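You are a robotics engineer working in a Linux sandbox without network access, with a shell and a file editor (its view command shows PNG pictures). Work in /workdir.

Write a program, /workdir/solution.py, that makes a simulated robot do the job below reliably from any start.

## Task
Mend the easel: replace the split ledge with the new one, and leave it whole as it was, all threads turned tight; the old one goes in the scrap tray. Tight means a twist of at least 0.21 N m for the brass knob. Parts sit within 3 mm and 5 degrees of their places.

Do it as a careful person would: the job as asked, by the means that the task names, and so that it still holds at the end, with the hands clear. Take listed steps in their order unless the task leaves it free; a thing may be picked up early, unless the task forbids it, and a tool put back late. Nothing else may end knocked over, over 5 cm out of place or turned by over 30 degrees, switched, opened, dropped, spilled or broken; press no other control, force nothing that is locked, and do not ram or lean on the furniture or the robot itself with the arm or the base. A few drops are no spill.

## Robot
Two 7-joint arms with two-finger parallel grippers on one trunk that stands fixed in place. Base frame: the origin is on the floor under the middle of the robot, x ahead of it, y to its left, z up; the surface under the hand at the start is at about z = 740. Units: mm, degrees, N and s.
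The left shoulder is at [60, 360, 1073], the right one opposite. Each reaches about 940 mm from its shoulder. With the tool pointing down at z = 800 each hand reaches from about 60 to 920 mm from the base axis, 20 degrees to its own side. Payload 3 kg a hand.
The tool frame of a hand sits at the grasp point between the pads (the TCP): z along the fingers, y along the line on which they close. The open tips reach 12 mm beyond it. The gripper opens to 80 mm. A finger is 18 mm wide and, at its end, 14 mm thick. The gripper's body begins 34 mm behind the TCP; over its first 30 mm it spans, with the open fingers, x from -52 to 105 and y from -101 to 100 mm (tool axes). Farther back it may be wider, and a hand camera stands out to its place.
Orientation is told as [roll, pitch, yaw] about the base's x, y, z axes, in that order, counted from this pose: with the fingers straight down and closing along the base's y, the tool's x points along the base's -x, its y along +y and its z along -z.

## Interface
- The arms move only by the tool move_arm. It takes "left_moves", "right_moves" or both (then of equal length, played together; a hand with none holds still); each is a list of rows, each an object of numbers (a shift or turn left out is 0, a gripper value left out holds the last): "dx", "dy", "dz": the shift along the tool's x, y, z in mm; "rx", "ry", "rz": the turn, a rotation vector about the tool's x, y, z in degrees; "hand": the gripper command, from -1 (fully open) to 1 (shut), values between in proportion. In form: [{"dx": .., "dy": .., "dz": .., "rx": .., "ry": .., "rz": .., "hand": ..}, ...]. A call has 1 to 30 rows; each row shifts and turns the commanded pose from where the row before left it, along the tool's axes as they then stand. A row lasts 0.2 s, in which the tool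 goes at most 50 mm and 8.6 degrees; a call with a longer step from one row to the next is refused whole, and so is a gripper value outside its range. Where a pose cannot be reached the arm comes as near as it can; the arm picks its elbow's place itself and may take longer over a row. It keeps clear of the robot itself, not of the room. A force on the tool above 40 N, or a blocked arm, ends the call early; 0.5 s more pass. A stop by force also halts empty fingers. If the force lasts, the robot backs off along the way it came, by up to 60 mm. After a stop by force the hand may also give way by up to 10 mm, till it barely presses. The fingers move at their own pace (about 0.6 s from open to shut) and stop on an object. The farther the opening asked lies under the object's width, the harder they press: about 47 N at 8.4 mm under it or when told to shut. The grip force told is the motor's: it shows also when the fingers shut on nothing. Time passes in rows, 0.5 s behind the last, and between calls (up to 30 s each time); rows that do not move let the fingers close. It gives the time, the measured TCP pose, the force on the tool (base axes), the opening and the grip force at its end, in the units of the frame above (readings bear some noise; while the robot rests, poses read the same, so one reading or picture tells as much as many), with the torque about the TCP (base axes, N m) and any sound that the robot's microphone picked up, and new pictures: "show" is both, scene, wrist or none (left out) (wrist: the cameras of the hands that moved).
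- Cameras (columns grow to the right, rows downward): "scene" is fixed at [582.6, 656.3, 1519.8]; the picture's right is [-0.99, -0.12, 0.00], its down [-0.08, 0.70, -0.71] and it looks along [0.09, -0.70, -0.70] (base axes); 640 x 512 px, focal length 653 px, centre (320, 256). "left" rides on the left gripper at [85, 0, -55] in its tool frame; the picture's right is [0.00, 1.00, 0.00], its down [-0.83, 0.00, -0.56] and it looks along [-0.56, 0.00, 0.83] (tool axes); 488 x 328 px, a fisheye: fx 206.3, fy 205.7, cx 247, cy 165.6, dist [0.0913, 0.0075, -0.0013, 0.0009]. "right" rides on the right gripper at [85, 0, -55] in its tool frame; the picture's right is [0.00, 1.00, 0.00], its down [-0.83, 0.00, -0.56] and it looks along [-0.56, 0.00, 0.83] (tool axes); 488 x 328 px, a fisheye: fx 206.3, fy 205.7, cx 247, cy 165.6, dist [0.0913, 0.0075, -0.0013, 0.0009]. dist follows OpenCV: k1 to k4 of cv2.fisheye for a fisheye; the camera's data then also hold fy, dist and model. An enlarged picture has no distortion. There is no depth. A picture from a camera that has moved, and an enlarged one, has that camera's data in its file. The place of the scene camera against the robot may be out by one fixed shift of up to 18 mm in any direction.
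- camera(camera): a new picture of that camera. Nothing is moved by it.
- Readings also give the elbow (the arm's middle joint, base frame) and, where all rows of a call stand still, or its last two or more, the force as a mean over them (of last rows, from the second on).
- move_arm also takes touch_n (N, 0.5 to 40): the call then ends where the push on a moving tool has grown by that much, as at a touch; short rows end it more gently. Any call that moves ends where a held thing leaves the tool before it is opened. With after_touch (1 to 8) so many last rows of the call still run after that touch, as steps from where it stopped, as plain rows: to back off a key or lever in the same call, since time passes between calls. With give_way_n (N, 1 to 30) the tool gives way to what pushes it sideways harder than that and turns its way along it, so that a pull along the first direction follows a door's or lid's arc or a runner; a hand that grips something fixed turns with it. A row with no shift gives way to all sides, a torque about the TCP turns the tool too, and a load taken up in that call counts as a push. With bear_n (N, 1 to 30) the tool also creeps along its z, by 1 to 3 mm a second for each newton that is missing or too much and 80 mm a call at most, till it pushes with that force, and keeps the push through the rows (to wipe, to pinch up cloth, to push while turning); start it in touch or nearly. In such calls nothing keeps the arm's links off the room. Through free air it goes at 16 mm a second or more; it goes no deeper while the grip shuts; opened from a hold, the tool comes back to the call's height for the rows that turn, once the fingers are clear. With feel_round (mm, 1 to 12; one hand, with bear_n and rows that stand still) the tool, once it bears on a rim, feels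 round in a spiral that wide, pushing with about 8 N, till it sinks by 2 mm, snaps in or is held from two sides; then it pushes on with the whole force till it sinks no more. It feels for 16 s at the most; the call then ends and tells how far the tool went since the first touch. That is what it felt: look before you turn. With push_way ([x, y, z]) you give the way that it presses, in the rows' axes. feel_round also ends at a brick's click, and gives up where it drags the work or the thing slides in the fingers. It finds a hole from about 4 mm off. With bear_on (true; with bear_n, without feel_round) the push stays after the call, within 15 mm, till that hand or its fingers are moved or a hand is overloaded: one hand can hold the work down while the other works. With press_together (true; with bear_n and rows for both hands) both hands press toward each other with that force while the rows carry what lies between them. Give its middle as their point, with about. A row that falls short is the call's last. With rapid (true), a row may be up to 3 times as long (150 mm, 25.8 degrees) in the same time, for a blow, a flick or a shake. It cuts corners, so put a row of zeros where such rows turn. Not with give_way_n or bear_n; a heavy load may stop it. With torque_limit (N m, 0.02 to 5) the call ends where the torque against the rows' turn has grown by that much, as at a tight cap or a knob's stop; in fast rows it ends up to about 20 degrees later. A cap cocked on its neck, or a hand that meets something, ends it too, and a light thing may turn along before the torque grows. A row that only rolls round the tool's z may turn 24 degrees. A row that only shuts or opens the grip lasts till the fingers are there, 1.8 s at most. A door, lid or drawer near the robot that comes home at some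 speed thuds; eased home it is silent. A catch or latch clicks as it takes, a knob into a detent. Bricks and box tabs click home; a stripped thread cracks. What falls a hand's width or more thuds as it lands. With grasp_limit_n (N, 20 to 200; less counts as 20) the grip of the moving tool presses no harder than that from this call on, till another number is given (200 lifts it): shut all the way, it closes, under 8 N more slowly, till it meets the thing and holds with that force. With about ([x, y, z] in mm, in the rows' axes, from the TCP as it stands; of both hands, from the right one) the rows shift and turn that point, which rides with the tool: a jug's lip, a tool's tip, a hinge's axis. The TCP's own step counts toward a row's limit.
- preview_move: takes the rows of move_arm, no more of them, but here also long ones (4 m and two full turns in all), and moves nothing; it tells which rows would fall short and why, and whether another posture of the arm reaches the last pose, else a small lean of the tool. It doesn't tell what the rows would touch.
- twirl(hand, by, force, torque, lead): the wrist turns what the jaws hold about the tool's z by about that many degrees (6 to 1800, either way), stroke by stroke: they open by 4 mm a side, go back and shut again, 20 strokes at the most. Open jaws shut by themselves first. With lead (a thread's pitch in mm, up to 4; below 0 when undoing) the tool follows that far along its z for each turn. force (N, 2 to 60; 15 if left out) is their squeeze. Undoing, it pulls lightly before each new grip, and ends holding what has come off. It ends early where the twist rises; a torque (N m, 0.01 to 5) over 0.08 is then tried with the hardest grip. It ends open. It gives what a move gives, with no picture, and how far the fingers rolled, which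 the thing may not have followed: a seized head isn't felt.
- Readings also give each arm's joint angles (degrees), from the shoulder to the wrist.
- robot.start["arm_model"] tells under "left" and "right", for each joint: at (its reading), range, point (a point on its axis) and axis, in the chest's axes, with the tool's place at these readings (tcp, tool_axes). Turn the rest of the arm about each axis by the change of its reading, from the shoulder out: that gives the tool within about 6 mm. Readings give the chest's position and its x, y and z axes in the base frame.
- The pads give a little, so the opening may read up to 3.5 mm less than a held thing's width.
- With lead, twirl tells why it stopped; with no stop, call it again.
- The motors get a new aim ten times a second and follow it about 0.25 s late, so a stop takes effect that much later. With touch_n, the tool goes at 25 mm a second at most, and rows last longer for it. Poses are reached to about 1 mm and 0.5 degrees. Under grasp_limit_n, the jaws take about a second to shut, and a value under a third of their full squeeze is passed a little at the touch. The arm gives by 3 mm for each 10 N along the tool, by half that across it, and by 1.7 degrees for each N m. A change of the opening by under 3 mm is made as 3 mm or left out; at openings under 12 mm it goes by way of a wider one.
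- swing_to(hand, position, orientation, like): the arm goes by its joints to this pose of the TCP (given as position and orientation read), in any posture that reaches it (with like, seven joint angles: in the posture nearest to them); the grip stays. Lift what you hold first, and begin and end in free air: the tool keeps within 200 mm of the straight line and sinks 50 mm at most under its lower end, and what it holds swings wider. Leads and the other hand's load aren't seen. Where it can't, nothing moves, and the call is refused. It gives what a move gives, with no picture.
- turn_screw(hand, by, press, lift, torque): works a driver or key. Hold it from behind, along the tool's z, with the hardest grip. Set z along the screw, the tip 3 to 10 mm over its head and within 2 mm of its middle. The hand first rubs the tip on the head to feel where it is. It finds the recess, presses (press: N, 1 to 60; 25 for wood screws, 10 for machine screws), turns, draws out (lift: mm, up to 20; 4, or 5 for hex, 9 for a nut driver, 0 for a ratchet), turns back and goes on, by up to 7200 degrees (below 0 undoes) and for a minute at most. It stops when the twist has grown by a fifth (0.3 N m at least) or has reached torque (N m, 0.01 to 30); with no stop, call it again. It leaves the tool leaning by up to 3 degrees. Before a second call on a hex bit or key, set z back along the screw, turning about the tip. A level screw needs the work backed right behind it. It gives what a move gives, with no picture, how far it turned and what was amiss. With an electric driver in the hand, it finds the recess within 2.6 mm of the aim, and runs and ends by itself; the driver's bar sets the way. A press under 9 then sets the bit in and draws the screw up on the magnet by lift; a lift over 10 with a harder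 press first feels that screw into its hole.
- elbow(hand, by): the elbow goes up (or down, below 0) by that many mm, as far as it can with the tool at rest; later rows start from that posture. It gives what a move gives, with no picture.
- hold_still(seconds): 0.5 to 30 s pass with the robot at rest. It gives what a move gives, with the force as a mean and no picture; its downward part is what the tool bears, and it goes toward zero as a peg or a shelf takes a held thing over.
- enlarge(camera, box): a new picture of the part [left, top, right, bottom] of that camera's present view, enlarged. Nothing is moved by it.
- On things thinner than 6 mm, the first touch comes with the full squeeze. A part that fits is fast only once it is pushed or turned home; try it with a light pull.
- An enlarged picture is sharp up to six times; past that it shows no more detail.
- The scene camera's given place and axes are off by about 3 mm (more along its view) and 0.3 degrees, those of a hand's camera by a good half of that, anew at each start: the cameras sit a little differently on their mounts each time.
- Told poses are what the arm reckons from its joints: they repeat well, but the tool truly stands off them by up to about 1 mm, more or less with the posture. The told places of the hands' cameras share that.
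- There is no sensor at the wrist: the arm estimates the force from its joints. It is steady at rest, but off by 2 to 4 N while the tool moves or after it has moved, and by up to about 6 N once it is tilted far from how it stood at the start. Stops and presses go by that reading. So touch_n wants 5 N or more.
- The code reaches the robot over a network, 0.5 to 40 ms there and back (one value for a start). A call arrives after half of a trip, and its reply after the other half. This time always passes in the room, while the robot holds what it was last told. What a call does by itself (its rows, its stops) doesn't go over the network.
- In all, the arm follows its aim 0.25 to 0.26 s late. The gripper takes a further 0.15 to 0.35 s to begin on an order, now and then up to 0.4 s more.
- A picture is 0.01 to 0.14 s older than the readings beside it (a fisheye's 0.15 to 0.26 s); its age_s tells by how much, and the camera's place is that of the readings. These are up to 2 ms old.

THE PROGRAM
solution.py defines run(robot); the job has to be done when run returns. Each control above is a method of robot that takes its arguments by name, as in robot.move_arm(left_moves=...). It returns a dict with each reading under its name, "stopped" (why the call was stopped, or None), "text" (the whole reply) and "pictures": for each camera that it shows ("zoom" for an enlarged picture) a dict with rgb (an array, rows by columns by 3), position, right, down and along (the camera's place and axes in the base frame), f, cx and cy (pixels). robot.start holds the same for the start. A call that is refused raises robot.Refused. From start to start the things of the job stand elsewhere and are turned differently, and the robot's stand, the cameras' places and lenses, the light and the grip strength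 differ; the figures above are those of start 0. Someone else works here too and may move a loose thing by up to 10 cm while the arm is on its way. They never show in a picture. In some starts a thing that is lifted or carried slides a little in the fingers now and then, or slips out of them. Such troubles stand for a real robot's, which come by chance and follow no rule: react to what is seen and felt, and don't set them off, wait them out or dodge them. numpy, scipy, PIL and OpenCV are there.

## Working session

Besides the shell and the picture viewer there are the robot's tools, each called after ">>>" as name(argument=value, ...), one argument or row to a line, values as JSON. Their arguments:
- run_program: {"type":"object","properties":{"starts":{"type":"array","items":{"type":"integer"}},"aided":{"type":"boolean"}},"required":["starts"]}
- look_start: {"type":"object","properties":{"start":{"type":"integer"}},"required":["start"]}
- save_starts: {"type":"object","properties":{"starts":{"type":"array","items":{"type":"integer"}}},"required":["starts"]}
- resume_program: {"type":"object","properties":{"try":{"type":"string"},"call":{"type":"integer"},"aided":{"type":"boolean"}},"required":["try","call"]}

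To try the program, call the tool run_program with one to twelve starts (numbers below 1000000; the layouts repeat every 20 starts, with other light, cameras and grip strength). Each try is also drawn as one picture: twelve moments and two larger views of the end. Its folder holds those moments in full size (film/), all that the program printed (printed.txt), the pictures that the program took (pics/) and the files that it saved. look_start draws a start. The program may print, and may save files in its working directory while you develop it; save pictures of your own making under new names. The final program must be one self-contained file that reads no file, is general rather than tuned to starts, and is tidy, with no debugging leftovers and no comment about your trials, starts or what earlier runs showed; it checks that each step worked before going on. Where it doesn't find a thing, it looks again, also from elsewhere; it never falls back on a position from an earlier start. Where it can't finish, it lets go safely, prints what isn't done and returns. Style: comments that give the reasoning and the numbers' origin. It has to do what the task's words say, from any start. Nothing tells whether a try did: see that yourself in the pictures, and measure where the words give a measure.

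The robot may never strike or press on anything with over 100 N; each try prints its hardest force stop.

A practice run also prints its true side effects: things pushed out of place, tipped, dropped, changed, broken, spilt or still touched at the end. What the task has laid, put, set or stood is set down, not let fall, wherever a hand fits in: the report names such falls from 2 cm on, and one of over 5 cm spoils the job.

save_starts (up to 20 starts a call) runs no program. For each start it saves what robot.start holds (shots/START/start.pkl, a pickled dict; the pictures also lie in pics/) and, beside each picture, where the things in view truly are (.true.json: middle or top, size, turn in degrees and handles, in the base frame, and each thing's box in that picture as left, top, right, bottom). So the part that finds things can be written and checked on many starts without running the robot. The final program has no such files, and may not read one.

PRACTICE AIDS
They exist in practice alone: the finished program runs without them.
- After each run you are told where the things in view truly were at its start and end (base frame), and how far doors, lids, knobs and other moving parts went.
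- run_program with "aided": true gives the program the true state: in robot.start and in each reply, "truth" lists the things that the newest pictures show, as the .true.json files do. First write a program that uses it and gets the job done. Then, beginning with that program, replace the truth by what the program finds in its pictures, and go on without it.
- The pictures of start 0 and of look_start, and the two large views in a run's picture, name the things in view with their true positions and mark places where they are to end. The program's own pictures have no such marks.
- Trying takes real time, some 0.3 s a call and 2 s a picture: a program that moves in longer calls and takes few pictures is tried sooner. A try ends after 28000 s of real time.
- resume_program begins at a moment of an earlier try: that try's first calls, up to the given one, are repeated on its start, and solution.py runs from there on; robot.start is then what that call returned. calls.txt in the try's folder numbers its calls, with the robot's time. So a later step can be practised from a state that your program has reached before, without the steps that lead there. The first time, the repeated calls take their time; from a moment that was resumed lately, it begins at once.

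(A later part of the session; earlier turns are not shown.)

```bash
cd /workdir && cat src/40_arm.py && sed -n 1,330p src/50_job.py
```

```text
# ---------------------------------------------------------------------------
# An arm with its camera.
# ---------------------------------------------------------------------------
DOWN = np.diag([-1.0, 1.0, -1.0, 1.0])  # the tool frame at roll = pitch = yaw = 0
TIP = 12.0  # the fingers reach this far beyond the TCP
TOUCH_N = 6.0  # just above the 2 to 4 N by which the force reading is off in motion
PASS_OVER = 22.0  # room kept when passing over things


class Setback(Exception):
    """A step went wrong in a way that another try may mend."""


def path(start, target, count, spin=0.0):
    """Poses on the straight line; spin is a turn about the vertical, which may go the long way round."""
    rest = turn_of(pose(yaw=-spin) @ target @ inv(start))
    centred = shifted(start, -start[:3, 3])
    return [pose(start[:3, 3] + t * (target - start)[:3, 3], t * spin) @ pose(turn=t * rest) @ centred
            for t in np.linspace(0, 1, count + 1)]


def rows_along(start, target, pace, spin=0.0):
    """The rows for that line: pace mm to the row, and just under the 8.6 degrees that a row may turn."""
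    turn = abs(spin) + norm(turn_of(pose(yaw=-spin) @ target @ inv(start)))
    poses = path(start, target, int(max(norm((target - start)[:3, 3]) / pace, turn / 8)) + 1, spin)
    steps = [inv(a) @ b for a, b in zip(poses, poses[1:])]
    return [dict(zip(("dx", "dy", "dz", "rx", "ry", "rz"), map(float, [*T[:3, 3], *turn_of(T)]))) for T in steps]


def at_height(T, z):
    return shifted(T, (0, 0, z - T[2, 3]))


class Arm:
    def __init__(self, robot, name, readings):
        self.robot, self.name, self.readings = robot, name, readings
        self.side = 1 if name == "left" else -1
        model = robot.start["arm_model"][name]
        self.shoulder = np.array(model["point"][0][:2])
        self.mid_roll = np.mean(model["range"][6])
        self.lens_pose = self.pose
        self.lens = View(robot.start["pictures"][name], [(finger_shape(self.opening), self.pose, 1.5)])
        self.camera_error = np.eye(4)  # in the tool frame
        self.calibrated = False
        self.load = None

    def read(self, key):
        return np.array(self.readings[f"{self.name}_{key}"], float)

    @property
    def pose(self):
        turn = Rotation.from_euler("xyz", self.read("orientation"), degrees=True).as_rotvec(degrees=True)
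        return pose(self.read("position"), turn=turn) @ DOWN

    @property
    def opening(self):
        return max(round(float(self.read("gripper_width"))), 0)

    @property
    def laden(self):
        """Whether the easel hangs on the hand: it pulls with some 12 N, a single part with 1 N."""
        return self.read("ft_force")[2] < -6.5

    @property
    def roll_now(self):
        return self.read("joint angles")[6] - self.mid_roll

    def call(self, control, **arguments):
        """Runs a control, and tells why it stopped, if it did."""
        try:
            reply = getattr(self.robot, control)(**arguments)
        except self.robot.Refused as refusal:
            raise Setback(f"the {self.name} arm refused {control}: {refusal}")
        self.readings.update(reply)
        return reply["stopped"] or ""

    def play(self, rows, **options):
        """Plays the rows. Tells whether they ended at a touch; any other stop is a setback."""
        stop = ""
        for first in range(0, len(rows), 30):
            stop = self.call("move_arm", **{f"{self.name}_moves": rows[first:first + 30]}, **options)
            if stop:
                break
        part = self.load
        if part and ("left the tool" in stop or self.opening < part.grip.width - 6):
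            self.load, part.place, part.pose = None, LOST, self.pose @ part.in_hand
            raise Setback(f"the {part.name} slipped out of the fingers")
        if stop and not ("touch_n" in options and "force" in stop):
            raise Setback(f"the {self.name} arm stopped: {stop}")
        return bool(stop)

    def move(self, target, spin=0.0, pace=30.0, via=None, **options):
        """Straight to the target, or by way of one other pose.

        The rows start from the measured pose, so that the arm's lag doesn't add up.
        """
        if via is None:
            rows = rows_along(self.pose, target, pace, spin)
        else:
            rows = rows_along(self.pose, via, pace) + rows_along(via, target, pace)
        # A last row of rest: pictures are up to 0.26 s older than the readings.
        touched = self.play(rows + [{}], **options)
        if not touched and norm((self.pose - target)[:3, 3]) > 12:
            raise Setback(f"the {self.name} arm fell short of its aim")
        return touched

    def rise(self, by, **options):
        return self.move(shifted(self.pose, (0, 0, by)), **options)

    def feel_to(self, target, pace=2.0):
        """Lines up, then goes up or down to the target unless something is in the way; returns the height left.

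        A touch counts when it comes twice at one place, since the force reading alone can trip one.
        """
        stopped_at = None
        for _ in range(6):
            if not self.move(target, pace=pace, via=at_height(target, self.pose[2, 3]), touch_n=TOUCH_N):
                break
            if stopped_at is not None and abs(self.pose[2, 3] - stopped_at) < 1.2:
                break
            stopped_at = self.pose[2, 3]
        return abs(self.pose[2, 3] - target[2, 3])

    def roll(self, by, pace=15.0, **options):
        count = int(abs(by) / pace) + 1
        self.play([{"rz": by / count}] * count + [{}, {}], **options)

    def set_fingers(self, opening):
        self.play([{"hand": 1 - opening / 40}])

    def roll_at(self, target):
        """How far from the middle of its range the last joint would stand at the target.

        With the tool down, that joint follows the hand's yaw less its bearing from the shoulder.
        """
        def twist(T):
            away = T[:2, 3] - self.shoulder
            return yaw_of(T) - np.degrees(np.arctan2(away[1], away[0]))
        return wrap(self.roll_now + self.side * (twist(target) - twist(self.pose)))

    def spin_to(self, target):
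        """The turn about the vertical that takes the hand to the target within the last joint's range."""
        short = wrap(yaw_of(target) - yaw_of(self.pose))
        return short + 360 * round((self.side * (self.roll_at(target) - self.roll_now) - short) / 360)

    def within_reach(self, xy):
        """The nearest place where the arm is neither folded up nor stretched, nor on the other's side."""
        away = np.array([max(xy[0], 280), self.side * max(self.side * xy[1], -70)]) - self.shoulder
        return self.shoulder + away * np.clip(norm(away), 295, 790) / norm(away)

    def suits(self, T):
        """Near the ends of the last joint's 164 degrees to either side, the tool strays from its aim."""
        return abs(self.roll_at(T)) < 148

    def bodies(self, T):
        """The hand, and what it holds, with the tool at T."""
        held = [(self.load.shape, T @ self.load.in_hand)] if self.load else []
        return [(hand_shape(self.opening), T)] + held

    def clear_height(self, poses, obstacles):
        """The lowest height of the TCP at which it passes over the obstacles at all these poses."""
        points = [apply(shifted(at, (0, 0, -T[2, 3])), shape.points) for T in poses for shape, at in self.bodies(T)]
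        return rise_to_clear(np.vstack(points), obstacles, PASS_OVER)

    def travel(self, target, obstacles):
        """Up, across, and down to the target, or to as near above it as leaves room."""
        start, spin = self.pose, self.spin_to(target)
        count = int(max(norm((target - start)[:2, 3]) / 20, abs(spin) / 10)) + 1
        end = max(target[2, 3], self.clear_height([target], obstacles))
        over = self.clear_height(path(start, target, count, spin), obstacles)
        if start[2, 3] < over - 2:
            self.move(at_height(start, over))
        self.move(at_height(target, max(over, end)), spin)
        if over > end + 2:
            self.move(at_height(target, end))

    def look(self, points, blockers=(), at_load=False):
        """An enlarged picture that takes in these points."""
        H = self.pose
        uv = np.clip(self.lens.project(apply(self.lens_pose @ inv(H), points)), 0, self.lens.size)
        middle = (uv.min(0) + uv.max(0)) / 2
        # It is sharp up to six times (a box of 82 px), and gets stretched beyond 80 degrees (290 px).
        # Its corners have to stay within the fisheye's round field.
        half = np.clip((uv.max(0) - uv.min(0)).max() / 2 + 6, 41, 145)
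        room = np.array([np.sqrt(245 ** 2 - self.lens.centre[1] ** 2), self.lens.size[1] / 2 - 2]) - half
        middle = self.lens.centre + np.clip(middle - self.lens.centre, -room, room)
        self.call("enlarge", camera=self.name, box=[int(v) for v in (*(middle - half), *(middle + half))])
        blockers = [(finger_shape(self.opening), H), *blockers, *([] if at_load else self.bodies(H)[1:])]
        return View(self.readings["pictures"]["zoom"], [(shape, T, 1.5) for shape, T in blockers],
                    H @ self.camera_error @ inv(H))


# ---------------------------------------------------------------------------
# The job.
# ---------------------------------------------------------------------------
ON_EASEL, LOOSE, HELD, LOST = "on the easel", "loose", "held", "lost"
TIGHT = 0.21  # N m, as the task says
# The least share of an outline that has to lie on edges. Chance gives about 0.2, a clear true match 0.7.
SURE = 0.5
FAIR = 0.37  # where many of the edges are wood on wood: in a ledge, or between seated parts
FAINT = 0.25  # for the whole easel, which has still more such edges, and so many that chance counts less
LIKELY = 0.2  # from afar, for a closer look
IN_PLACE = 2.5  # the task's 3 mm, less the error of measuring
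TRIES = 6
STROKE = 180.0  # of the wrist at a knob, well within the last joint's range
NUDGES = [(0, 0), (1, 0), (-1, 0), (0, 1), (0, -1)]  # the arm reaches a pose only to about 1 mm
LIGHT_GRIP = 24.0  # 3 mm under a knob's width across its flats: about a third of the full squeeze


class GiveUp(Exception):
    pass


class Grip:
    """A way to hold a part: the tool's pose in its frame, and the width that the fingers close on."""

    def __init__(self, at, yaw, width, room=18):
        self.pose, self.width, self.opening = pose(at, yaw) @ DOWN, width, width + room
        self.failures = 0

    def hand(self, at):
        return hand_shape(self.opening), at @ self.pose


def grips_across(x, ys, z, width, side=1):
    """Each hand starts with its camera on its own side, where its last joint is near mid range."""
    return [Grip((x, side * y, z), side * yaw, width) for y in ys for yaw in (-90, 90)]


def ledge_grips(side):
    """By front lip and rib; where the hand has no room for that, lengthwise by an end block."""
    ends = [Grip((-17, y, 27), yaw, 18, room=12) for y in (-71, 71) for yaw in (0, 180)]
    return grips_across(-20, (8, -28, 28), 27, 30, side) + ends


class Part:
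    """A part, what is believed of it, and how it is handled.

    seat: its place on the easel. grips: the first is for work at the easel. park: where it is
    best laid meanwhile, from the easel. rest: how it lies on a level top. sweep: the turn about
    the vertical after which its outline is the same.
    """

    def __init__(self, name, shape, seat, grips, park=(-120, 200), rest=np.eye(4), sweep=360):
        self.name, self.shape, self.seat, self.grips = name, shape, pose(seat), grips
        self.park, self.rest, self.turns = park, rest, np.arange(-sweep / 2, sweep / 2, 4)
        self.model = alone(shape)
        self.place, self.pose, self.grip, self.in_hand = ON_EASEL, None, grips[0], None
        self.firm_strokes = 0  # of a knob: how many in a row have found it tight

    def freedom(self, wanted):
        """A knob's turn doesn't show, and it is too stubby to show a small lean."""
        return SHIFTING if self.shape is KNOB else wanted

    def shows(self, T, share, view):
        """Whether a fit is truly the part. A bar's long edges fit anywhere along it, so its ends count apart."""
        return share > (FAIR if self.shape is LEDGE else SURE) and end_share(self.model, T, view) > FAIR


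def around(model, T, margin):
    """Points that a picture has to take in to show the model with a margin."""
    points = np.vstack([apply(T @ offset, shape.points[::5]) for shape, offset in model])
    return np.vstack([points + step for step in margin * np.vstack([np.eye(3)[:2], -np.eye(3)[:2]])])


def upright(T):
    return pose(T[:3, 3], yaw_of(T))


def best(fits):
    return max(fits, key=lambda fit: fit[1])


def bettered(fit, others):
    """The fit where the thing was expected stands, unless another is better by more than chance."""
    other = best(others)
    return other if other[1] > fit[1] + 0.03 else fit


class Job:
    def __init__(self, robot):
        readings = dict(robot.start)
        self.left, self.right = Arm(robot, "left", readings), Arm(robot, "right", readings)
        # Ledges and canvas are held 8 mm off their middle: only so does the hand, with its
        # box on one side, go down between the rods.
        self.old = Part("split ledge", LEDGE, (0, 0, 36), ledge_grips(-1))
        self.new = Part("new ledge", LEDGE, (0, 0, 36), ledge_grips(1))
        self.new.place = LOST
        self.canvas = Part("canvas", CANVAS, (-19.5, 0, 50), grips_across(0, (8, -20, 40, -45), 70, 16),
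                           (-160, 0), sweep=180)
        # Its 7 mm lip, 43 mm from the back edge, makes the holder lean on a table.
        self.holder = Part("canvas holder", HOLDER, (0, 0, 140), grips_across(-11, (0, -35, 35), 17, 48),
                           (-130, 330), pose((0, 0, 2.1), turn=(0, 9.5, 0)))
        self.crown = Part("crown bar", CROWN, (0, 0, 172), grips_across(0, (0, -40, 40), 13.5, 24),
                          (-160, 160), sweep=180)
        self.knobs = [Part(f"{name} knob", KNOB, (0, side * ROD_Y, KNOB_Z),
                           [Grip((0, 0, 19), yaw, 28) for yaw in range(-90, 270, 45)], (x, 380), sweep=1)
                      for name, side, x in (("left", 1, 10), ("right", -1, -50))]
        self.parts = [self.old, self.new, self.canvas, self.holder, self.crown, *self.knobs]
        self.easel = self.home = self.tray = self.leaflet = None
        self.overviews, self.mat_tint, self.yellow, self.bad_spots = [], None, False, []

    # ----- what is known -----

    @property
    def floor(self):
        return BOARD_Z if self.easel is None else self.easel[2, 3]

    def assembly(self, without=None):
        seated = [(part.shape, part.seat) for part in self.parts if part.place == ON_EASEL and part is not without]
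        return [(FOOT, np.eye(4)), (RODS, np.eye(4))] + seated

    def things(self, without=None, easel=True):
        """All that is known to stand about, as (shape, pose)."""
        found = [(part.shape, part.pose) for part in self.parts if part.place == LOOSE and part is not without]
        found += [(shape, T) for shape, T in ((TRAY, self.tray), (LEAFLET, self.leaflet)) if T is not None]
        if easel and self.easel is not None:
            found += [(shape, self.easel @ seat) for shape, seat in self.assembly(without)]
        return found

    def obstacles(self):
        # Anything may have been shifted meanwhile, so the board counts as covered with low parts.
        return self.things() + [(LITTER, pose((0, 0, self.floor)))]

    def go(self, arm, target):
        arm.travel(target, self.obstacles())

    def withdraw(self, arm):
        """Straight up, till the hand is above everything."""
        rise = arm.clear_height([arm.pose], self.obstacles()) - arm.pose[2, 3]
        if rise > 2:
            arm.rise(rise, pace=20)

    def rest(self, arm):
        """Out of the other arm's way, and low, which keeps the forearm off shelves beside the table."""
        self.withdraw(arm)
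        self.go(arm, self.home @ pose((40, 300 * arm.side, 140), -90 * arm.side) @ DOWN)

    # ----- finding things -----

    def hover(self, arm, centre, yaw=0):
        """Takes the hand high over the board, but well short of its ends, beyond which walls stand.

        The right elbow works under a wall shelf, so that hand stays nearer and only just clears the stripped easel.
        """
        xy = arm.within_reach((centre[0], np.clip(centre[1], self.home[1, 3] - 250, self.home[1, 3] + 330)))
        self.go(arm, pose((*xy, self.floor + (300 if arm is self.left else 215)), yaw - 90 * arm.side) @ DOWN)

    def overview(self, arm, centre, yaw, reach, blockers):
        """A picture of the board within reach of the centre, from above everything on it."""
        self.hover(arm, centre, yaw)
        corners = [(centre[0] + x, centre[1] + y, self.floor) for x in (-reach, reach) for y in (-reach, reach)]
        return arm.look(corners, blockers)

    def hunt(self, arm, model, start, turns, blockers, freedom=SLIDING, reach=130):
        """Yields poses worth a closer look: round the start, then from other sides, then farther off."""
        for x, y, yaw in (0, 0, 0), (0, 0, 90), (0, 0, -90), (0, 200, 0), (0, -200, 0), (-150, 0, 0), (150, 0, 0):
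            centre = shifted(start, (x, y, 0))
            view = self.overview(arm, centre[:2, 3], yaw, reach + 70, blockers)
            fits = [refine(model, T, [view], SLIDING, (5, 3, 2)) for T in search(model, centre, [view], reach, turns)]
            fits = [refine(model, T, [view], freedom, (3, 2, 1.5)) for T, _ in fits]
            yield from (T for T, share in sorted(fits, key=lambda fit: -fit[1])[:2] if share > LIKELY)

    def examine(self, arm, model, guess, freedom, blockers, margin=12):
        """Fits the model near the guess in a new picture; returns pose, share and picture."""
        view = arm.look(around(model, guess, margin), blockers)
        T, share = refine(model, guess, [view], freedom)
        if share < SURE + 0.15:
            near = search(model, guess, [view], margin + 4, np.arange(-8, 9, 2), cell=1.0, keep=2)
            T, share = bettered((T, share), [refine(model, G, [view], freedom) for G in near])
        if freedom[2].any():
            # A fit can catch on neighbouring edges a little nearer or farther.
            ray = apply(T, model[-1][1][:3, 3]) - view.eye
            others = [shifted(T, step * ray / norm(ray)) for step in (-3, 3)]
            T, share = bettered((T, share), [refine(model, G, [view], freedom, (1.3, 0.9, 0.9)) for G in others])
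        return T, share, view

    def see_easel(self, arm, station=(-30, 0, 265)):
        """Finds the easel afresh, which is light and may have shifted, with the TCP at the station."""
        def guesses():
            yield self.easel
            if arm.load:  # it would hide too much
                self.park(arm)
            yield from self.hunt(arm, self.assembly(), self.easel, np.arange(-40, 41, 4), self.things(easel=False))
        for guess in guesses():
            self.go(arm, guess @ pose(station, -90 * arm.side) @ DOWN)
            freedom = SLIDING if arm.calibrated else UPRIGHT
            T, share, view = self.examine(arm, self.assembly(), guess, freedom, self.things(easel=False))
            if share > FAINT:
                self.easel = T
                return view
        raise GiveUp("the easel wasn't found")

    def survey(self):
        """Finds the easel roughly, gets the right arm out of the way, calibrates the left camera and looks round."""
        arm = self.left
        model, start = self.assembly(), pose((600, 10, BOARD_Z))  # the middle of where both arms reach
        views = [arm.lens, self.right.lens]
        for station in (600, 160), (480, 160), (720, 160), None:
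            guesses = search(model, start, views, 220, np.arange(-40, 41, 5), cell=3)
            self.home, share = best(refine(model, T, views, SLIDING, (6, 4, 3)) for T in guesses)
            if share > LIKELY or station is None:
                break
            views = [self.overview(arm, station, 0, 300, ())]
        self.easel = self.home
        self.right.rise(min(1020 - self.right.pose[2, 3], 0))
        self.rest(self.right)
        self.calibrate(arm)
        self.settle_height(arm, self.feel_floor(arm))
        self.home = self.easel
        self.find_leaflet(arm)
        self.find_tray(arm)
        self.map_mat(arm)
        self.new.pose = shifted(self.home, (30, 190, 0))  # the search begins on the left arm's part of the board
        self.find(arm, self.new)

    def calibrate(self, arm):
        """Finds how the camera truly sits on the hand, from the easel as seen at three rolls of the hand.

        The camera's error turns with the hand and the easel's doesn't, so least squares parts them.
        """
        self.see_easel(arm, (0, 0, 270))
        top = self.easel @ pose((0, 0, 170))
        rows, seen = [], []
        for yaw in 0, 90, -90:
            self.go(arm, self.easel @ pose((0, 0, 270), yaw - 90 * arm.side) @ DOWN)
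            T, share, _ = self.examine(arm, self.assembly(), self.easel, FREE, self.things(easel=False))
            if share < FAINT:
                raise Setback("the easel didn't show well enough to calibrate the camera")
            R, lever = arm.pose[:3, :3], (top - arm.pose)[:3, 3]
            swing = np.radians(np.cross(R.T, lever).T)
            rows.append(np.hstack([np.eye(6), -np.block([[R, swing], [0 * R, R]])]))
            seen.append([*(apply(T, (0, 0, 170)) - top[:3, 3]), *turn_of(T @ inv(top))])
        weight = np.tile([1 / 0.2] * 3 + [1 / 0.15] * 3, len(rows))  # a fit is good to 0.2 mm and 0.15 degrees
        prior = np.diag([0.01] * 6 + [1 / 2] * 3 + [1 / 0.2] * 3)  # the camera to 2 mm and 0.2 degrees
        error = np.linalg.lstsq(np.vstack([np.vstack(rows) * weight[:, None], prior]),
                                np.r_[np.ravel(seen) * weight, np.zeros(12)], rcond=None)[0]
        arm.camera_error = pose(error[6:9], turn=error[9:]) @ arm.camera_error
        self.easel = pose(self.easel[:3, 3] + error[:3], yaw_of(self.easel) + error[5])

    def feel_floor(self, arm):
        """The true height of the board, from a touch on the crown bar."""
        top = self.easel @ self.crown.seat @ pose((0, 0, CROWN.high[2] + TIP), -90) @ DOWN
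        arm.set_fingers(4)
        self.go(arm, top)
        arm.move(shifted(top, (0, 0, 10)))
        arm.feel_to(shifted(top, (0, 0, -9)))
        error = arm.pose[2, 3] - top[2, 3]
        self.withdraw(arm)
        arm.set_fingers(80)
        if abs(error) > 7:
            raise Setback("the crown bar wasn't felt where it was seen")
        return self.floor + error

    def settle_height(self, arm, floor):
        """Rolling tells nothing of the camera's place along the tool; the board's true height does."""
        arm.camera_error = pose((0, 0, self.floor - floor)) @ arm.camera_error
        self.easel = shifted(self.easel, (0, 0, floor - self.floor))
        arm.calibrated = True

    def find_leaflet(self, arm):
        """The leaflet stands behind the board, where the hand could meet it."""
        model, views = [(LEAFLET, pose(turn=(0, 30, 0)))], [arm.lens, self.right.lens]
        starts = [shifted(self.home, (230, y, 0)) for y in range(-200, 201, 100)]
        for station in 0, 200, None:
            guesses = [T for start in starts
                       for T in search(model, start, views, 70, np.arange(-30, 31, 2), cell=5, keep=2)]
            T, share = best(refine(model, T, views, SLIDING, (20, 14, 10, 7, 5, 5)) for T in guesses)
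            if share > SURE - 0.05:
                self.leaflet = T @ model[0][1]
            if self.leaflet is not None or station is None:
                return
            self.go(arm, self.home @ pose((-120, station, 400)) @ DOWN)
            views = [arm.look(around(model, starts[2], 150), self.things())]

    def map_mat(self, arm):
        """Pictures that tell where the mat lies bare. Its colour is taken from round the easel's foot."""
        self.overviews = [self.overview(arm, apply(self.home, (-80, y, 0))[:2], 0, 220, self.things())
                          for y in (-100, 130, 330)]
        ring = np.array([(x, y, 0) for x in range(-100, 90, 5) for y in range(-100, 115, 5)
                         if max(abs(x + 5) - 55, abs(y) - 85) > 15])
        self.mat_tint = np.nanmedian(self.tints(apply(self.home, ring)), axis=0)

    def tints(self, points):
        """The tints at points of the board, from the last overview that shows them."""
        tints = np.full((len(points), 2), np.nan)
        for view in self.overviews:
            seen = view.tints(points)
            tints = np.where(np.isnan(seen), tints, seen)
        return tints

    def find_tray(self, arm):
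        """The tray is the patch of its size where a picture shows yellow at the heights of both its floor and its rim.

        A held part hides much of it, so each picture only brings up to date what it shows.
        """
        others = [(shape, T) for shape, T in self.things() if shape is not TRAY]
        start = shifted(self.home, (-100, -220, 0)) if self.tray is None else self.tray  # the right arm's side
        xs, ys = range(-330, 200, 3), range(-480, 480, 3)  # the board, from the easel
        cells = apply(self.home, [(x, y, 0) for x in xs for y in ys])
        for x, y, yaw in (0, 0, 0), (130, 0, 0), (-130, 0, 0), (0, 0, 90), (0, 0, -90), (0, 200, 0), (0, 400, 0):
            view = self.overview(arm, start[:2, 3] + (x, y), yaw, 250, others)
            tint = np.minimum(*(view.tints(cells + (0, 0, z))[:, 1] for z in (2, 27)))
            self.yellow = np.where(np.isnan(tint), self.yellow, tint > 0.55)  # the tray has 0.9, wood 0.4
            count, patches = cv2.connectedComponents(self.yellow.astype(np.uint8).reshape(len(xs), -1))
            for patch in range(1, count):
                middle, size, angle = cv2.minAreaRect(cells[patches.ravel() == patch, :2].astype(np.float32))
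                if np.abs(np.sort(size) - 2 * TRAY.high[:2]).max() < 10:
                    self.tray = pose((*middle, self.floor), angle if size[0] < size[1] else angle - 90)
                    return
        raise GiveUp("the scrap tray wasn't found")

    def check_seat(self, arm, part):
        """How far off its place on the easel the part shows, by the better of two sides. If by neither, it is lost."""
        part.place, least = ON_EASEL, np.inf
        for x in -30, 30:
            view = self.see_easel(arm, (x, 0, 265))
            view.blockers += [(shape, self.easel @ seat, 1.0) for shape, seat in self.assembly(part)[1:]
                              if shape is RODS or seat[2, 3] > part.seat[2, 3]]
            T, share = refine(part.model, self.easel @ part.seat, [view], SLIDING)
            error = inv(self.easel @ part.seat) @ T
            if share > FAIR and abs(yaw_of(error)) < 5:
```

```bash
cd /workdir && sed -n 330,760p src/50_job.py
```

```text
            if share > FAIR and abs(yaw_of(error)) < 5:
                least = min(least, norm(error[:3, 3]))
            if least < IN_PLACE:
                break
        if least > 2 * IN_PLACE:
            part.place = LOST
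        return least

    def find(self, arm, part):
        """Looks at the part from close above its grip; where it isn't there, hunts for it."""
        if part.place == LOST and norm((part.pose - self.easel @ part.seat)[:2, 3]) < 10:
            self.check_seat(arm, part)  # it may have slid back down the rods
        if part.place == ON_EASEL:
            part.grip = part.grips[0]
            self.see_easel(arm, (*(part.seat @ part.grip.pose)[:2, 3], 255))
            part.pose = self.easel @ part.seat
            return
        others, freedom = self.things(part), part.freedom(FREE)

        def guesses():
            if part.place == LOOSE:
                yield part.pose
            part.place = LOST
            lying = pose((*part.pose[:2, 3], self.floor), yaw_of(part.pose)) @ part.rest
            yield from self.hunt(arm, part.model, lying, part.turns, others, freedom)
        for guess in guesses():
            self.go(arm, shifted(upright(guess) @ self.choose_grip(arm, part, guess).pose, (0, 0, 70)))
            T, share, view = self.examine(arm, part.model, guess, freedom, others)
            if part.shows(T, share, view):
                part.place, part.pose, part.grip = LOOSE, T, self.choose_grip(arm, part, T)
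                return
        raise GiveUp(f"the {part.name} wasn't found")

    def see_load(self, arm):
        """Measures how the part sits in the fingers, where it may have slid; tells whether it could."""
        part, H = arm.load, arm.pose
        view = arm.look(around(part.model, H @ part.in_hand, 6), at_load=True)
        # Between flat pads it can only shift, and tip about the line on which they close.
        freedom = part.freedom(np.column_stack([SHIFTING, np.r_[0, 0, 0, H[:3, 1]]]))
        T, share = refine(part.model, H @ part.in_hand, [view], freedom)
        if share < SURE + 0.15 or not part.shows(T, share, view):
            slides = [pose((x, 0, z), turn=(0, tip, 0)) for x in (-6, 0, 6) for z in (-4, 0, 5, 10)
                      for tip in ((0,) if part.shape is KNOB else (-6, 0, 6))]
            T, share = bettered((T, share), [refine(part.model, H @ slide @ part.in_hand, [view], freedom)
                                             for slide in slides])
        if not part.shows(T, share, view):
            return False
        part.in_hand = inv(H) @ T
        return True

    # ----- taking and laying down -----

    def choose_grip(self, arm, part, at):
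        """The first grip that suits the wrist, leaves the hand 8 mm and hasn't failed; else the next best."""
        def merit(grip):
            hand = grip.hand(at)
            return min(gap([hand], self.things(part)), 8) - 3 * grip.failures - (0 if arm.suits(hand[1]) else 9)
        return max(part.grips, key=merit)

    def reach_round(self, arm, part):
        """Brings the open fingers round the part, and makes sure by a last look that it is still there."""
        self.find(arm, part)
        grip = part.grip
        target = part.pose @ grip.pose
        if gap([grip.hand(part.pose)], self.things(part)) < 1.5:
            raise GiveUp(f"the hand has no room at the {part.name}")
        arm.set_fingers(grip.opening)
        grip.failures += 1
        self.go(arm, target)
        if arm.feel_to(shifted(target, (0, 0, 8)), pace=5) > 4 or arm.feel_to(target) > 2.5:
            raise Setback(f"something was in the way to the {part.name}")
        grip.failures -= 1
        self.see_between_fingers(arm, part)
        target = part.pose @ part.grip.pose
        if norm((target - arm.pose)[:3, 3]) > 0.7:
            arm.move(target, pace=2, touch_n=TOUCH_N)

    def see_between_fingers(self, arm, part):
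        T, share, view = self.examine(arm, part.model, part.pose, part.freedom(UPRIGHT), self.things(part), 6)
        if not part.shows(T, share, view) or norm((T - part.pose)[:3, 3]) > 7:
            raise Setback(f"the {part.name} was no longer where it had been seen")
        part.pose = T
        if part.shape is KNOB:  # on a round thing, any grip is the first
            part.pose, part.grip = pose(T[:3, 3], yaw_of(arm.pose) + 90), part.grips[0]

    def clasp(self, arm, part):
        arm.set_fingers(0)
        if not -4.5 < arm.opening - part.grip.width < 2:
            raise Setback(f"the fingers didn't close on the {part.name} as they should")

    def lift(self, arm, part):
        """Lifts what the fingers have closed on, clear of the rods if it is on them."""
        seated = part.place == ON_EASEL
        x, _, z = (inv(arm.pose) @ part.pose @ part.grip.pose)[:3, 3]
        part.in_hand = pose((x, 0, z)) @ inv(part.grip.pose)  # the fingers centre and square it
        arm.load, part.place = part, HELD
        if seated:
            self.draw_off(arm)
        self.withdraw(arm)

    def draw_off(self, arm):
        """Straight up along the rods. A part that binds would lift the easel, so it is eased sideways then."""
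        part, start = arm.load, arm.pose
        bottom = apply(start @ part.in_hand, part.shape.points)[:, 2].min()
        target = shifted(start, (0, 0, max(self.floor + STUD_TOP + 6 - bottom, 1)))
        for nudge in NUDGES:
            left = arm.feel_to(shifted(target, (*nudge, 0)), pace=5)
            if arm.laden:
                arm.feel_to(start, pace=5)
            elif left < 3:
                return
        self.let_go(arm, LOST)
        raise GiveUp(f"the {part.name} binds on the rods")

    def pick(self, arm, part):
        if arm.load is not part:
            self.reach_round(arm, part)
            self.clasp(arm, part)
            self.lift(arm, part)

    def free_spots(self, arm, part):
        """Bare pieces of mat where the hand fits, now and at the later steps; those near the part's own first."""
        others = self.things(part)
        later = [ledge.grips[0].hand(self.easel @ ledge.seat) for ledge in (self.old, self.new)]
        later += [other.grip.hand(other.pose) for other in self.parts if other.place == LOOSE]
        low, high = part.shape.low - 6, part.shape.high + 6
        patch = np.array([(x, y, 0) for x in np.linspace(low[0], high[0], 5) for y in np.linspace(low[1], high[1], 9)])
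        spots = [(x, y, yaw) for x in range(-220, 110, 10) for y in range(-320, 420, 10) for yaw in (0, -90, 90)]
        for x, y, yaw in sorted(spots, key=lambda spot: norm(np.subtract(spot[:2], part.park)) + abs(spot[2])):
            spot = self.home @ pose((x, y, 0), yaw)
            T = spot @ part.rest
            hands = [part.grip.hand(T), part.grips[0].hand(T)]
            if (all(arm.suits(H) and np.allclose(arm.within_reach(H[:2, 3]), H[:2, 3]) for _, H in hands)
                    and all(norm((T - bad)[:2, 3]) > 50 for bad in self.bad_spots)
                    and np.mean(norm(self.tints(apply(spot, patch)) - self.mat_tint) < 0.15) > 0.95
                    and gap([(part.shape, T)], others + later) > 15 and gap(hands, others) > 10):
                yield T

    def set_down(self, arm, T):
        """Lowers the held part till it is felt to rest at T, and lets go."""
        part = arm.load
        self.go(arm, T @ inv(part.in_hand))
        self.see_load(arm)
        target = T @ inv(part.in_hand)
        if arm.feel_to(shifted(target, (0, 0, 8)), pace=5) < 3:
            arm.feel_to(shifted(target, (0, 0, -14)))
        if arm.pose[2, 3] - target[2, 3] > 6:
            raise Setback(f"the {part.name} met something on its way down")
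        self.let_go(arm, LOOSE)

    def let_go(self, arm, place):
        part = arm.load
        arm.load, part.place, part.pose = None, place, arm.pose @ part.in_hand
        for grip in part.grips:
            grip.failures = 0
        arm.set_fingers(part.grip.opening)
        self.withdraw(arm)

    def park(self, arm):
        part = arm.load
        spot = next(self.free_spots(arm, part), None)
        if spot is None:
            raise GiveUp(f"there is no room to lay down the {part.name}")
        try:
            self.set_down(arm, spot)
        except Setback:
            if arm.load:
                self.bad_spots.append(spot)
            raise

    # ----- the knobs -----

    def begin_stroke(self, arm, knob, way):
        """Takes the open fingers round the knob to where the last joint has a stroke before it; way 1 tightens.

        The hand follows the knob's height but keeps its axis: an error in centring it anew would
        walk the light easel on by twice that error at each stroke.
        """
        arm.set_fingers(knob.grip.opening)
        arm.roll(arm.roll_now - way * STROKE / 2)
        self.see_between_fingers(arm, knob)
        knob.seat[2, 3] = knob.pose[2, 3] - self.floor
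        x, y, z = (inv(arm.pose) @ knob.pose @ knob.grip.pose)[:3, 3]
        pull = max(1 - 2 / max(np.hypot(x, y), 1e-6), 0)  # only what is over 2 mm
        arm.play([{"dx": pull * x, "dy": pull * y, "dz": z}, {}])

    def comes_off(self, arm):
        """A light pull, at which a knob that its thread holds stays put; then a longer one, to weigh it."""
        start = arm.pose
        arm.play([{"dz": -2.5}, {}, {}])
        if arm.pose[2, 3] - start[2, 3] < 1.0:
            arm.play([{"dz": 2.5}])
            return False
        arm.move(shifted(start, (0, 0, 8)), pace=2)
        if not arm.laden:
            return True
        arm.feel_to(start)
        return False

    def unscrew(self, arm, knob):
        self.reach_round(arm, knob)
        for stroke in range(24):  # twice what its six turns take
            self.begin_stroke(arm, knob, -1)
            in_hand, turn = inv(arm.pose) @ knob.pose, STROKE
            if stroke % 4 == 0 and knob.seat[2, 3] < KNOB_Z + 1.5:
                # It takes the hardest grip to break it loose, and a push to keep the easel from turning.
                self.clasp(arm, knob)
                arm.play([{"dz": 2}] + [{"rz": -6}] * 8 + [{"dz": -2}])
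                turn -= 48
            arm.set_fingers(LIGHT_GRIP)  # which slips harmlessly at the thread's end
            arm.roll(-turn)
            if knob.seat[2, 3] > KNOB_Z + 4.5 or stroke > 11:
                self.clasp(arm, knob)
                if self.comes_off(arm):
                    knob.pose, knob.seat[2, 3] = arm.pose @ in_hand, KNOB_Z
                    self.lift(arm, knob)
                    return
        raise Setback(f"the {knob.name} didn't come off")

    def start_thread(self, arm, knob):
        target = self.line_up(arm, knob)
        for nudge in NUDGES:
            arm.move(shifted(target, (*nudge, 14)), pace=5)
            arm.feel_to(shifted(target, (*nudge, 1)), pace=1.5)
            # Its thread takes about 6 mm above the seat; 9 mm above, it stands on the stud's tip.
            if 3.5 < arm.pose[2, 3] - target[2, 3] < 7.7:
                break
        else:
            raise Setback(f"the {knob.name} missed its stud")
        arm.play([{"dz": 0.1, "rz": 8}] * 8, about=knob.in_hand[:3, 3].tolist())
        arm.load, knob.place, knob.pose = None, ON_EASEL, arm.pose @ knob.in_hand
        arm.set_fingers(knob.grip.opening)
        arm.move(knob.pose @ knob.grip.pose, pace=2)

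    def tighten(self, arm, knob):
        """A slow stroke with the hardest grip, whose pads slip before the thread suffers; tells whether it is tight.

        The twist wavers as the pads ride over the head's twelve corners, so it is taken as a mean of
        eight steps. The knob keeps the twist of the peaks, which is more.
        """
        def step(by):
            arm.play([{"rz": by}, {}, {}])
            return arm.read("wrist_torque")[2]
        idle = np.mean([step(2) for _ in range(6)])
        self.clasp(arm, knob)
        arm.play([{"dz": 1.5}])  # the push keeps the easel from turning
        twists, tight = [0.0], False
        while len(twists) <= 24 and not tight:
            # Shorter steps once it resists: a long slip would roll the head out from between the pads.
            twists.append(step(5 if twists[-1] > TIGHT else 7) - idle)
            tight = len(twists) > 8 and np.mean(twists[-8:]) > TIGHT
        arm.play([{"dz": -1.5}])
        return tight

    # ----- the steps -----

    def take_off(self, part):
        arm = self.left
        if part.place == LOST:
            self.find(arm, part)
        if part.place == ON_EASEL and part.shape is KNOB:
            self.unscrew(arm, part)
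        if part.place != LOOSE:
            self.pick(arm, part)
            self.park(arm)

    def scrap(self, part):
        arm = self.right

        def in_tray():
            if part.place != LOOSE or self.tray is None:
                return False
            points = apply(inv(self.tray) @ part.pose, part.shape.points)
            return (np.abs(points[:, :2]) < TRAY.high[:2]).all() and points[:, 2].min() < 10
        if not arm.calibrated:
            self.rest(self.left)
            floor = self.floor
            self.calibrate(arm)
            self.settle_height(arm, floor)
        if part.place == LOST:
            self.find(arm, part)
        if not in_tray():
            self.pick(arm, part)
            self.find_tray(arm)
            # The ledge and the open fingers in its middle, whichever way round suits the wrist.
            spots = [self.tray @ pose(yaw=yaw) @ pose((15, 0, 4)) for yaw in (0, 180)]
            self.set_down(arm, min(spots, key=lambda T: abs(arm.roll_at(T @ inv(part.in_hand)))))
            self.find(arm, part)
        if not in_tray():
            raise Setback(f"the {part.name} didn't end in the tray")
        self.rest(arm)

    def line_up(self, arm, part):
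        """Measures easel and held part in the same camera, and returns the tool's pose at the seat."""
        self.pick(arm, part)
        if part.grip is not part.grips[0]:
            self.park(arm)
            self.pick(arm, part)
        height = STUD_TOP + PASS_OVER + part.grip.pose[2, 3] - part.shape.low[2]
        # Beside the rods, so that the part doesn't hide them.
        view = self.see_easel(arm, (0, part.seat[1, 3], height) if part.shape is KNOB else (-90, 0, height))
        if arm.load is None:
            raise Setback("the easel had shifted")
        # The parts have play on the rods, so the last word on where to aim comes from the rods alone.
        view.blockers += [(shape, self.easel @ seat, 1.0) for shape, seat in self.assembly()[2:]]
        T, share = refine(alone(RODS), self.easel, [view], SLIDING, (1.3, 0.9, 0.7))
        if share > FAIR and norm((T - self.easel)[:3, 3]) < 1.5:
            self.easel = T
        measured = self.see_load(arm)
        target = self.easel @ part.seat @ inv(part.in_hand)
        if not measured or not arm.suits(target) or gap([(hand_shape(part.grip.opening), target)], self.things()) < 1.5:
            self.park(arm)
            raise Setback(f"the {part.name} sat badly in the fingers")
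        return target

    def lower_onto_seat(self, arm, part):
        target = self.line_up(arm, part)
        self.go(arm, target)
        # Slowly where it first meets the groove, or the studs and the rods.
        if part is self.canvas:
            levels = [(12, 5), (4, 2)]
        else:
            levels = [(STUD_TOP + 5 - part.seat[2, 3], 5), (166 - part.seat[2, 3], 2), (6, 5)]
        for height, pace in levels:
            if height > 0 and arm.feel_to(shifted(target, (0, 0, height)), pace) > 2:
                break
        if part is self.canvas:
            # Near the groove's back it carries the holder, whose weight lies far back, without tipping it.
            target = shifted(target, self.easel[:3, 0] * 1.0)
        arm.feel_to(shifted(target, (0, 0, -5)))
        short = arm.pose[2, 3] - target[2, 3]
        if abs(short) > 2.5:
            self.draw_off(arm)
            raise Setback(f"the {part.name} stopped {short:+.0f} mm from the height of its seat")
        self.let_go(arm, ON_EASEL)

    def put_on(self, part):
        arm = self.left
        if part.place == LOST:
            self.find(arm, part)
        if part.place != ON_EASEL:
            self.lower_onto_seat(arm, part)
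        off = self.check_seat(arm, part)
        # The rods hold the other parts to within 1 mm, but the canvas has 2 mm of play each way.
        if part is self.canvas and part.place == ON_EASEL and off > IN_PLACE:
            self.lower_onto_seat(arm, part)
            off = self.check_seat(arm, part)
        if part.place != ON_EASEL:
            raise Setback(f"the {part.name} didn't show in its place")
        if part is self.canvas and off > 3:
            print(f"The canvas seems to stand {off:.1f} mm off its place.")

    def screw_on(self, knob):
        arm = self.left
        if knob.place == LOST:
            self.find(arm, knob)
        if knob.place == ON_EASEL:
            self.reach_round(arm, knob)
        else:
            self.start_thread(arm, knob)
        for stroke in range(24):
            self.begin_stroke(arm, knob, 1)
            height = knob.seat[2, 3] - KNOB_Z
            if height > 0.7 and stroke < 13:
                arm.set_fingers(LIGHT_GRIP)
                arm.roll(STROKE)
            elif height > 2:
                self.unscrew(arm, knob)
                raise Setback(f"the {knob.name} didn't run down its thread")
            else:
                # The torque reading wanders by 0.1 N m, so it takes two strokes in a row to be believed.
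                knob.firm_strokes = knob.firm_strokes + 1 if self.tighten(arm, knob) else 0
            if knob.firm_strokes >= 2:
                arm.set_fingers(knob.grip.opening)
                self.withdraw(arm)
                return
        raise Setback(f"the {knob.name} didn't come tight")

    def back_off(self):
        for arm in self.left, self.right:
            if arm.load is None and arm.read("grip_force") > 5:
                arm.set_fingers(min(arm.opening + 18, 80))
            self.withdraw(arm)

    def persist(self, step, *parts):
        for tries_left in reversed(range(TRIES)):
            try:
                return step(*parts)
            except Setback as setback:
                if not tries_left:
                    raise
                print(f"Trying again: {setback}.")
                self.back_off()

    def stand_down(self):
        """Lays down what is held, and takes the hands clear."""
        for arm in self.left, self.right:
            with suppress(Setback, GiveUp):
                self.back_off()
                if arm.load:
                    self.persist(self.park, arm)

    def do(self):
        steps = [("find the things", self.survey)]
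        steps += [(f"take off the {part.name}", self.take_off, part)
                  for part in (*self.knobs, self.crown, self.holder, self.canvas)]
        steps += [("lay the split ledge in the scrap tray", self.scrap, self.old)]
        steps += [(f"put on the {part.name}", self.put_on, part)
                  for part in (self.new, self.canvas, self.holder, self.crown)]
        steps += [(f"screw the {knob.name} tight", self.screw_on, knob) for knob in self.knobs]
        steps += [("take the hand clear", self.rest, self.left)]
        for done, (_, *step) in enumerate(steps):
            try:
                self.persist(*step)
            except (Setback, GiveUp) as reason:
                self.stand_down()
                print(f"Stopped, as {reason}. Not done: {'; '.join(name for name, *_ in steps[done:])}.")
                return
        print("The easel is mended, and the split ledge lies in the scrap tray.")


def run(robot):
    Job(robot).do()
```

```bash
cd /workdir && cat dev/tail.py dev/ed.py dev/l.py dev/x_over.py; ls dev runs
```

```text
# ===== development logging =====
import time as _time, sys as _sys, pickle as _pickle, traceback as _tb
np.set_printoptions(precision=2, suppress=True, linewidth=200)
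_log = open('log.txt', 'w'); _S = dict(n=0, t=0, pic=0, fits=[], truth=None)
def _L(*a): print(*a, file=_log, flush=True)
def _show(T): return f"{T[:3,3]} {turn_of(T)}"
def _who(): return '/'.join(f.name for f in _tb.extract_stack()[:-2] if f.name not in ('run','do','persist','_run0','<module>','<listcomp>','<genexpr>','play','call','_call','_wrapped') and 'solution' in f.filename)
_call0 = Arm.call
def _call(self, control, **kw):
    _S['n'] += 1
    stop = _call0(self, control, **kw)
    _S['text'] = self.readings['text']
    r = self.readings
    if 'tighten' in _who(): _S.setdefault('tz', []).append(float(self.read('wrist_torque')[2]))
    if control == 'enlarge':
        _L(f"#{_S['n']} look {self.name} {kw['box']} {_who()}")
    else:
        o = {k: v for k, v in kw.items() if not k.endswith('_moves') and k != 'hand'}
        ex = [l for l in r['text'].split('\n') if not l.startswith(('left','right','chest','time','stop','hardest'))]
        _L(f"#{_S['n']} {r['time']:.0f}s {self.name[0]} {_who()} {o or ''} {self.read('position')} {self.read('orientation')} F{self.read('ft_force')} Tz {self.read('wrist_torque')[2]} w{self.read('gripper_width')} g{self.read('grip_force')} q7 {self.read('joint angles')[6]:.0f}" + (f" el{self.read('elbow')}" if self.side < 0 else ''), ('STOP ' + stop[:110]) if stop else '', ex or '')
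    return stop
Arm.call = _call
_names = {id(v): k for k, v in list(globals().items()) if isinstance(v, Shape)}
def _name(model): return 'EASEL' if len(model) > 1 else _names.get(id(model[0][0]), '?')
_refine0 = refine
def refine(model, T, views, freedom, *a):
    out = _refine0(model, T, views, freedom, *a)
    v = views[0]
    if not hasattr(v, 'n'):
        v.n = _S['n']; cv2.imwrite(f'v{v.n:04d}.png', v.rgb[..., ::-1])
    _S['fits'].append(dict(n=v.n, model=[(_names.get(id(s)), o) for s, o in model], T0=T, T=out[0], share=out[1], frame=v.frame, focal=v.focal, centre=v.centre,
                           blockers=[(_names.get(id(s)) or s.boxes, B, m) for s, B, m in v.blockers], freedom=freedom))
    _L(f"      fit v{v.n} {_name(model)} {_show(out[0])} share {out[1]:.2f} moved {(out[0]-T)[:3,3]}")
    return out
_end0 = end_share
def end_share(model, T, view):
    s = _end0(model, T, view); _L(f"      ends v{view.n} {_name(model)} {s:.2f}"); return s
def _wrap(name):
    f = getattr(Job, name)
    def _wrapped(self, *a, **k):
        _L('==', name, *[getattr(x, 'name', '') for x in a])
        if name == 'tighten': _S['tz'] = []
        try:
            _S['ret'] = None; _S['ret'] = ret = f(self, *a, **k); return ret
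        except Exception as e: _L('!!', name, repr(e)); 'fell short' in repr(e) and _L([l for l in _S['text'].split(chr(10)) if 'reach' in l or 'angles' in l]); raise
        finally:
            if name in ('calibrate', 'settle_height'): _L('   camera', _show(a[0].camera_error), 'easel', _show(self.easel))
            if name == 'find_tray' and self.tray is not None: _L('   tray', _show(self.tray))
            if name == 'see_load' and a[0].load: _L('   in hand', _show(a[0].load.in_hand @ a[0].load.grip.pose))
            if name == 'tighten':
                tz = np.array(_S['tz']); tw = tz[8:-1] - tz[:6].mean(); _L('   twist', tw)
                _S.setdefault('tws', []).append(f"{tw[-8:].mean():.2f}({len(tw)})")
            if name == 'check_seat': _L('   off', _S['ret']); _S.setdefault('offs', []).append(round(float(_S['ret'] or -1), 1))
            if name == 'screw_on': print('twist', *_S.pop('tws', []))
    setattr(Job, name, _wrapped)
for _n in ('survey', 'calibrate', 'settle_height', 'take_off', 'scrap', 'put_on', 'screw_on', 'tighten', 'see_load', 'park', 'check_seat', 'find_leaflet', 'find_tray'): _wrap(_n)
_run0 = run
def run(robot):
    t0 = _time.time()
    try: _run0(robot)
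    finally:
        _pickle.dump(_S['fits'], open('fits.pkl', 'wb')); print('real', round(_time.time() - t0), 'cpu', round(_time.process_time()), 'calls', _S['n'], 'offs', _S.get('offs'))
P='/workdir/src/20_parts.py'; V='/workdir/src/30_vision.py'; A='/workdir/src/40_arm.py'; J='/workdir/src/50_job.py'; G='/workdir/src/10_geometry.py'; T='/workdir/dev/tail.py'
def sub(path, old, new):
    s=open(path).read()
    assert s.count(old)==1, (path, old, s.count(old))
    open(path,'w').write(s.replace(old,new))
def between(path, a, b, new):
    s=open(path).read(); assert s.count(a)==1,(a,s.count(a)); i=s.index(a); j=s.index(b,i)
    open(path,'w').write(s[:i]+new+s[j:])
import sys,re
# usage: l.py run from to : log lines, only the best fit of each view and model
L=open(f'/workdir/runs/{sys.argv[1]}/log.txt').read().split('\n'); a=int(sys.argv[2]) if len(sys.argv)>2 else 0; b=int(sys.argv[3]) if len(sys.argv)>3 else 1e9
n=0;buf={}
def flush():
    for k,(s,l,c) in buf.items(): print(re.sub(r'\s+',' ',l).replace('[ ','[').replace(' ]',']').join(['    ','']),f'({c})')
    buf.clear()
for l in L:
    m=re.match(r'#(\d+)',l)
    if m: n=int(m[1])
    if not a<=n<=b: continue
    m=re.match(r'\s+fit (v\d+ \S+) .* share (\S+)',l)
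    if m:
        s,l0,c=buf.get(m[1],(-1,'',0)); buf[m[1]]=(float(m[2]),l,c+1) if float(m[2])>s else (s,l0,c+1); continue
    flush()
    if ' look ' in l: continue
    l=re.sub(r'(?<=[lr] )(\S+/)(\S+/\S+/\S+)',r'\2',l); l=re.sub(r'\s+',' ',l).replace('[ ','[').replace(' ]',']').replace("{'touch_n': 6.0}","T").replace('stopped in ','').replace(' (left hand)','').replace('the force on the tool changed by as much as was asked','touch')
    print(l[:190])
flush()
def _do(self):
    self.survey()
    for part in (*self.knobs, self.crown, self.holder, self.canvas): self.persist(self.take_off, part)
    self.persist(self.scrap, self.old)
    out = []
    for x, y, yaw in (-160, 160, 0), (-160, 160, 90), (-130, 330, 0), (-130, 330, -90), (-160, 0, 0), (-160, 0, 90), (-20, 380, 0), (-20, 380, 90), (-60, 200, 0), (0, 100, -90), (-80, 80, 0), (-100, 260, 90):
        c = apply(self.home, (x, y, 0))
        v = self.overview(self.left, c[:2], yaw, 200, [])
        out.append(dict(centre=c, rgb=v.rgb, frame=v.frame, focal=v.focal, pp=v.centre, H=self.left.pose, opening=self.left.opening))
    _pickle.dump(dict(views=out, easel=self.easel, parts={p.name: p.pose for p in self.parts}, tray=self.tray, leaflet=self.leaflet), open('over.pkl', 'wb'))
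Job.do = _do
dev:
b1.py
b2.py
b3.py
b4.py
b5.py
b6.py
b7.py
b7r.py
b8.py
b9.py
build.sh
e1.py
e2.py
e3.py
e4.py
e5.py
e6.py
e7.py
e8.py
e9.py
ed.py
f.py
fk.py
l.py
lib0.py
m.png
m.py
only_survey.py
scenes0.png
scenes12.png
scenes18.png
scenes6.png
shelf.py
shelf2.py
shelf3.py
shelf4.py
t1.py
t10.py
t11.py
t12.py
t2.py
t3.py
t4.py
t5.py
t6.py
t7.py
t8.py
t9.py
tail.py
tri.py
v.py
x_el2.py
x_elbow.py
x_off.py
x_over.py
x_shelf.py
x_tight.py

runs:
002_start1
003_start1
004_start1
005_start1
005_start8
006_start1
007_start1
008_start8
009_start8
010_start8
011_start8
012_start8
013_start14
013_start4
013_start5
014_start14
014_start4
014_start5
014_start8
015_start14
015_start4
015_start5
015_start8
016_start0
016_start14
016_start2
016_start4
016_start5
016_start7
017_start11
017_start15
017_start18
017_start2
017_start7
017_start9
018_start11
018_start18
018_start2
018_start9
019_start2
020_start11
020_start2
020_start5
021_start1
021_start10
021_start15
021_start18
021_start19
021_start2
022_start15
023_start15
024_start11
024_start12
024_start13
024_start16
024_start17
024_start3
024_start6
024_start9
025_start16
026_start11
026_start13
026_start16
026_start5
```

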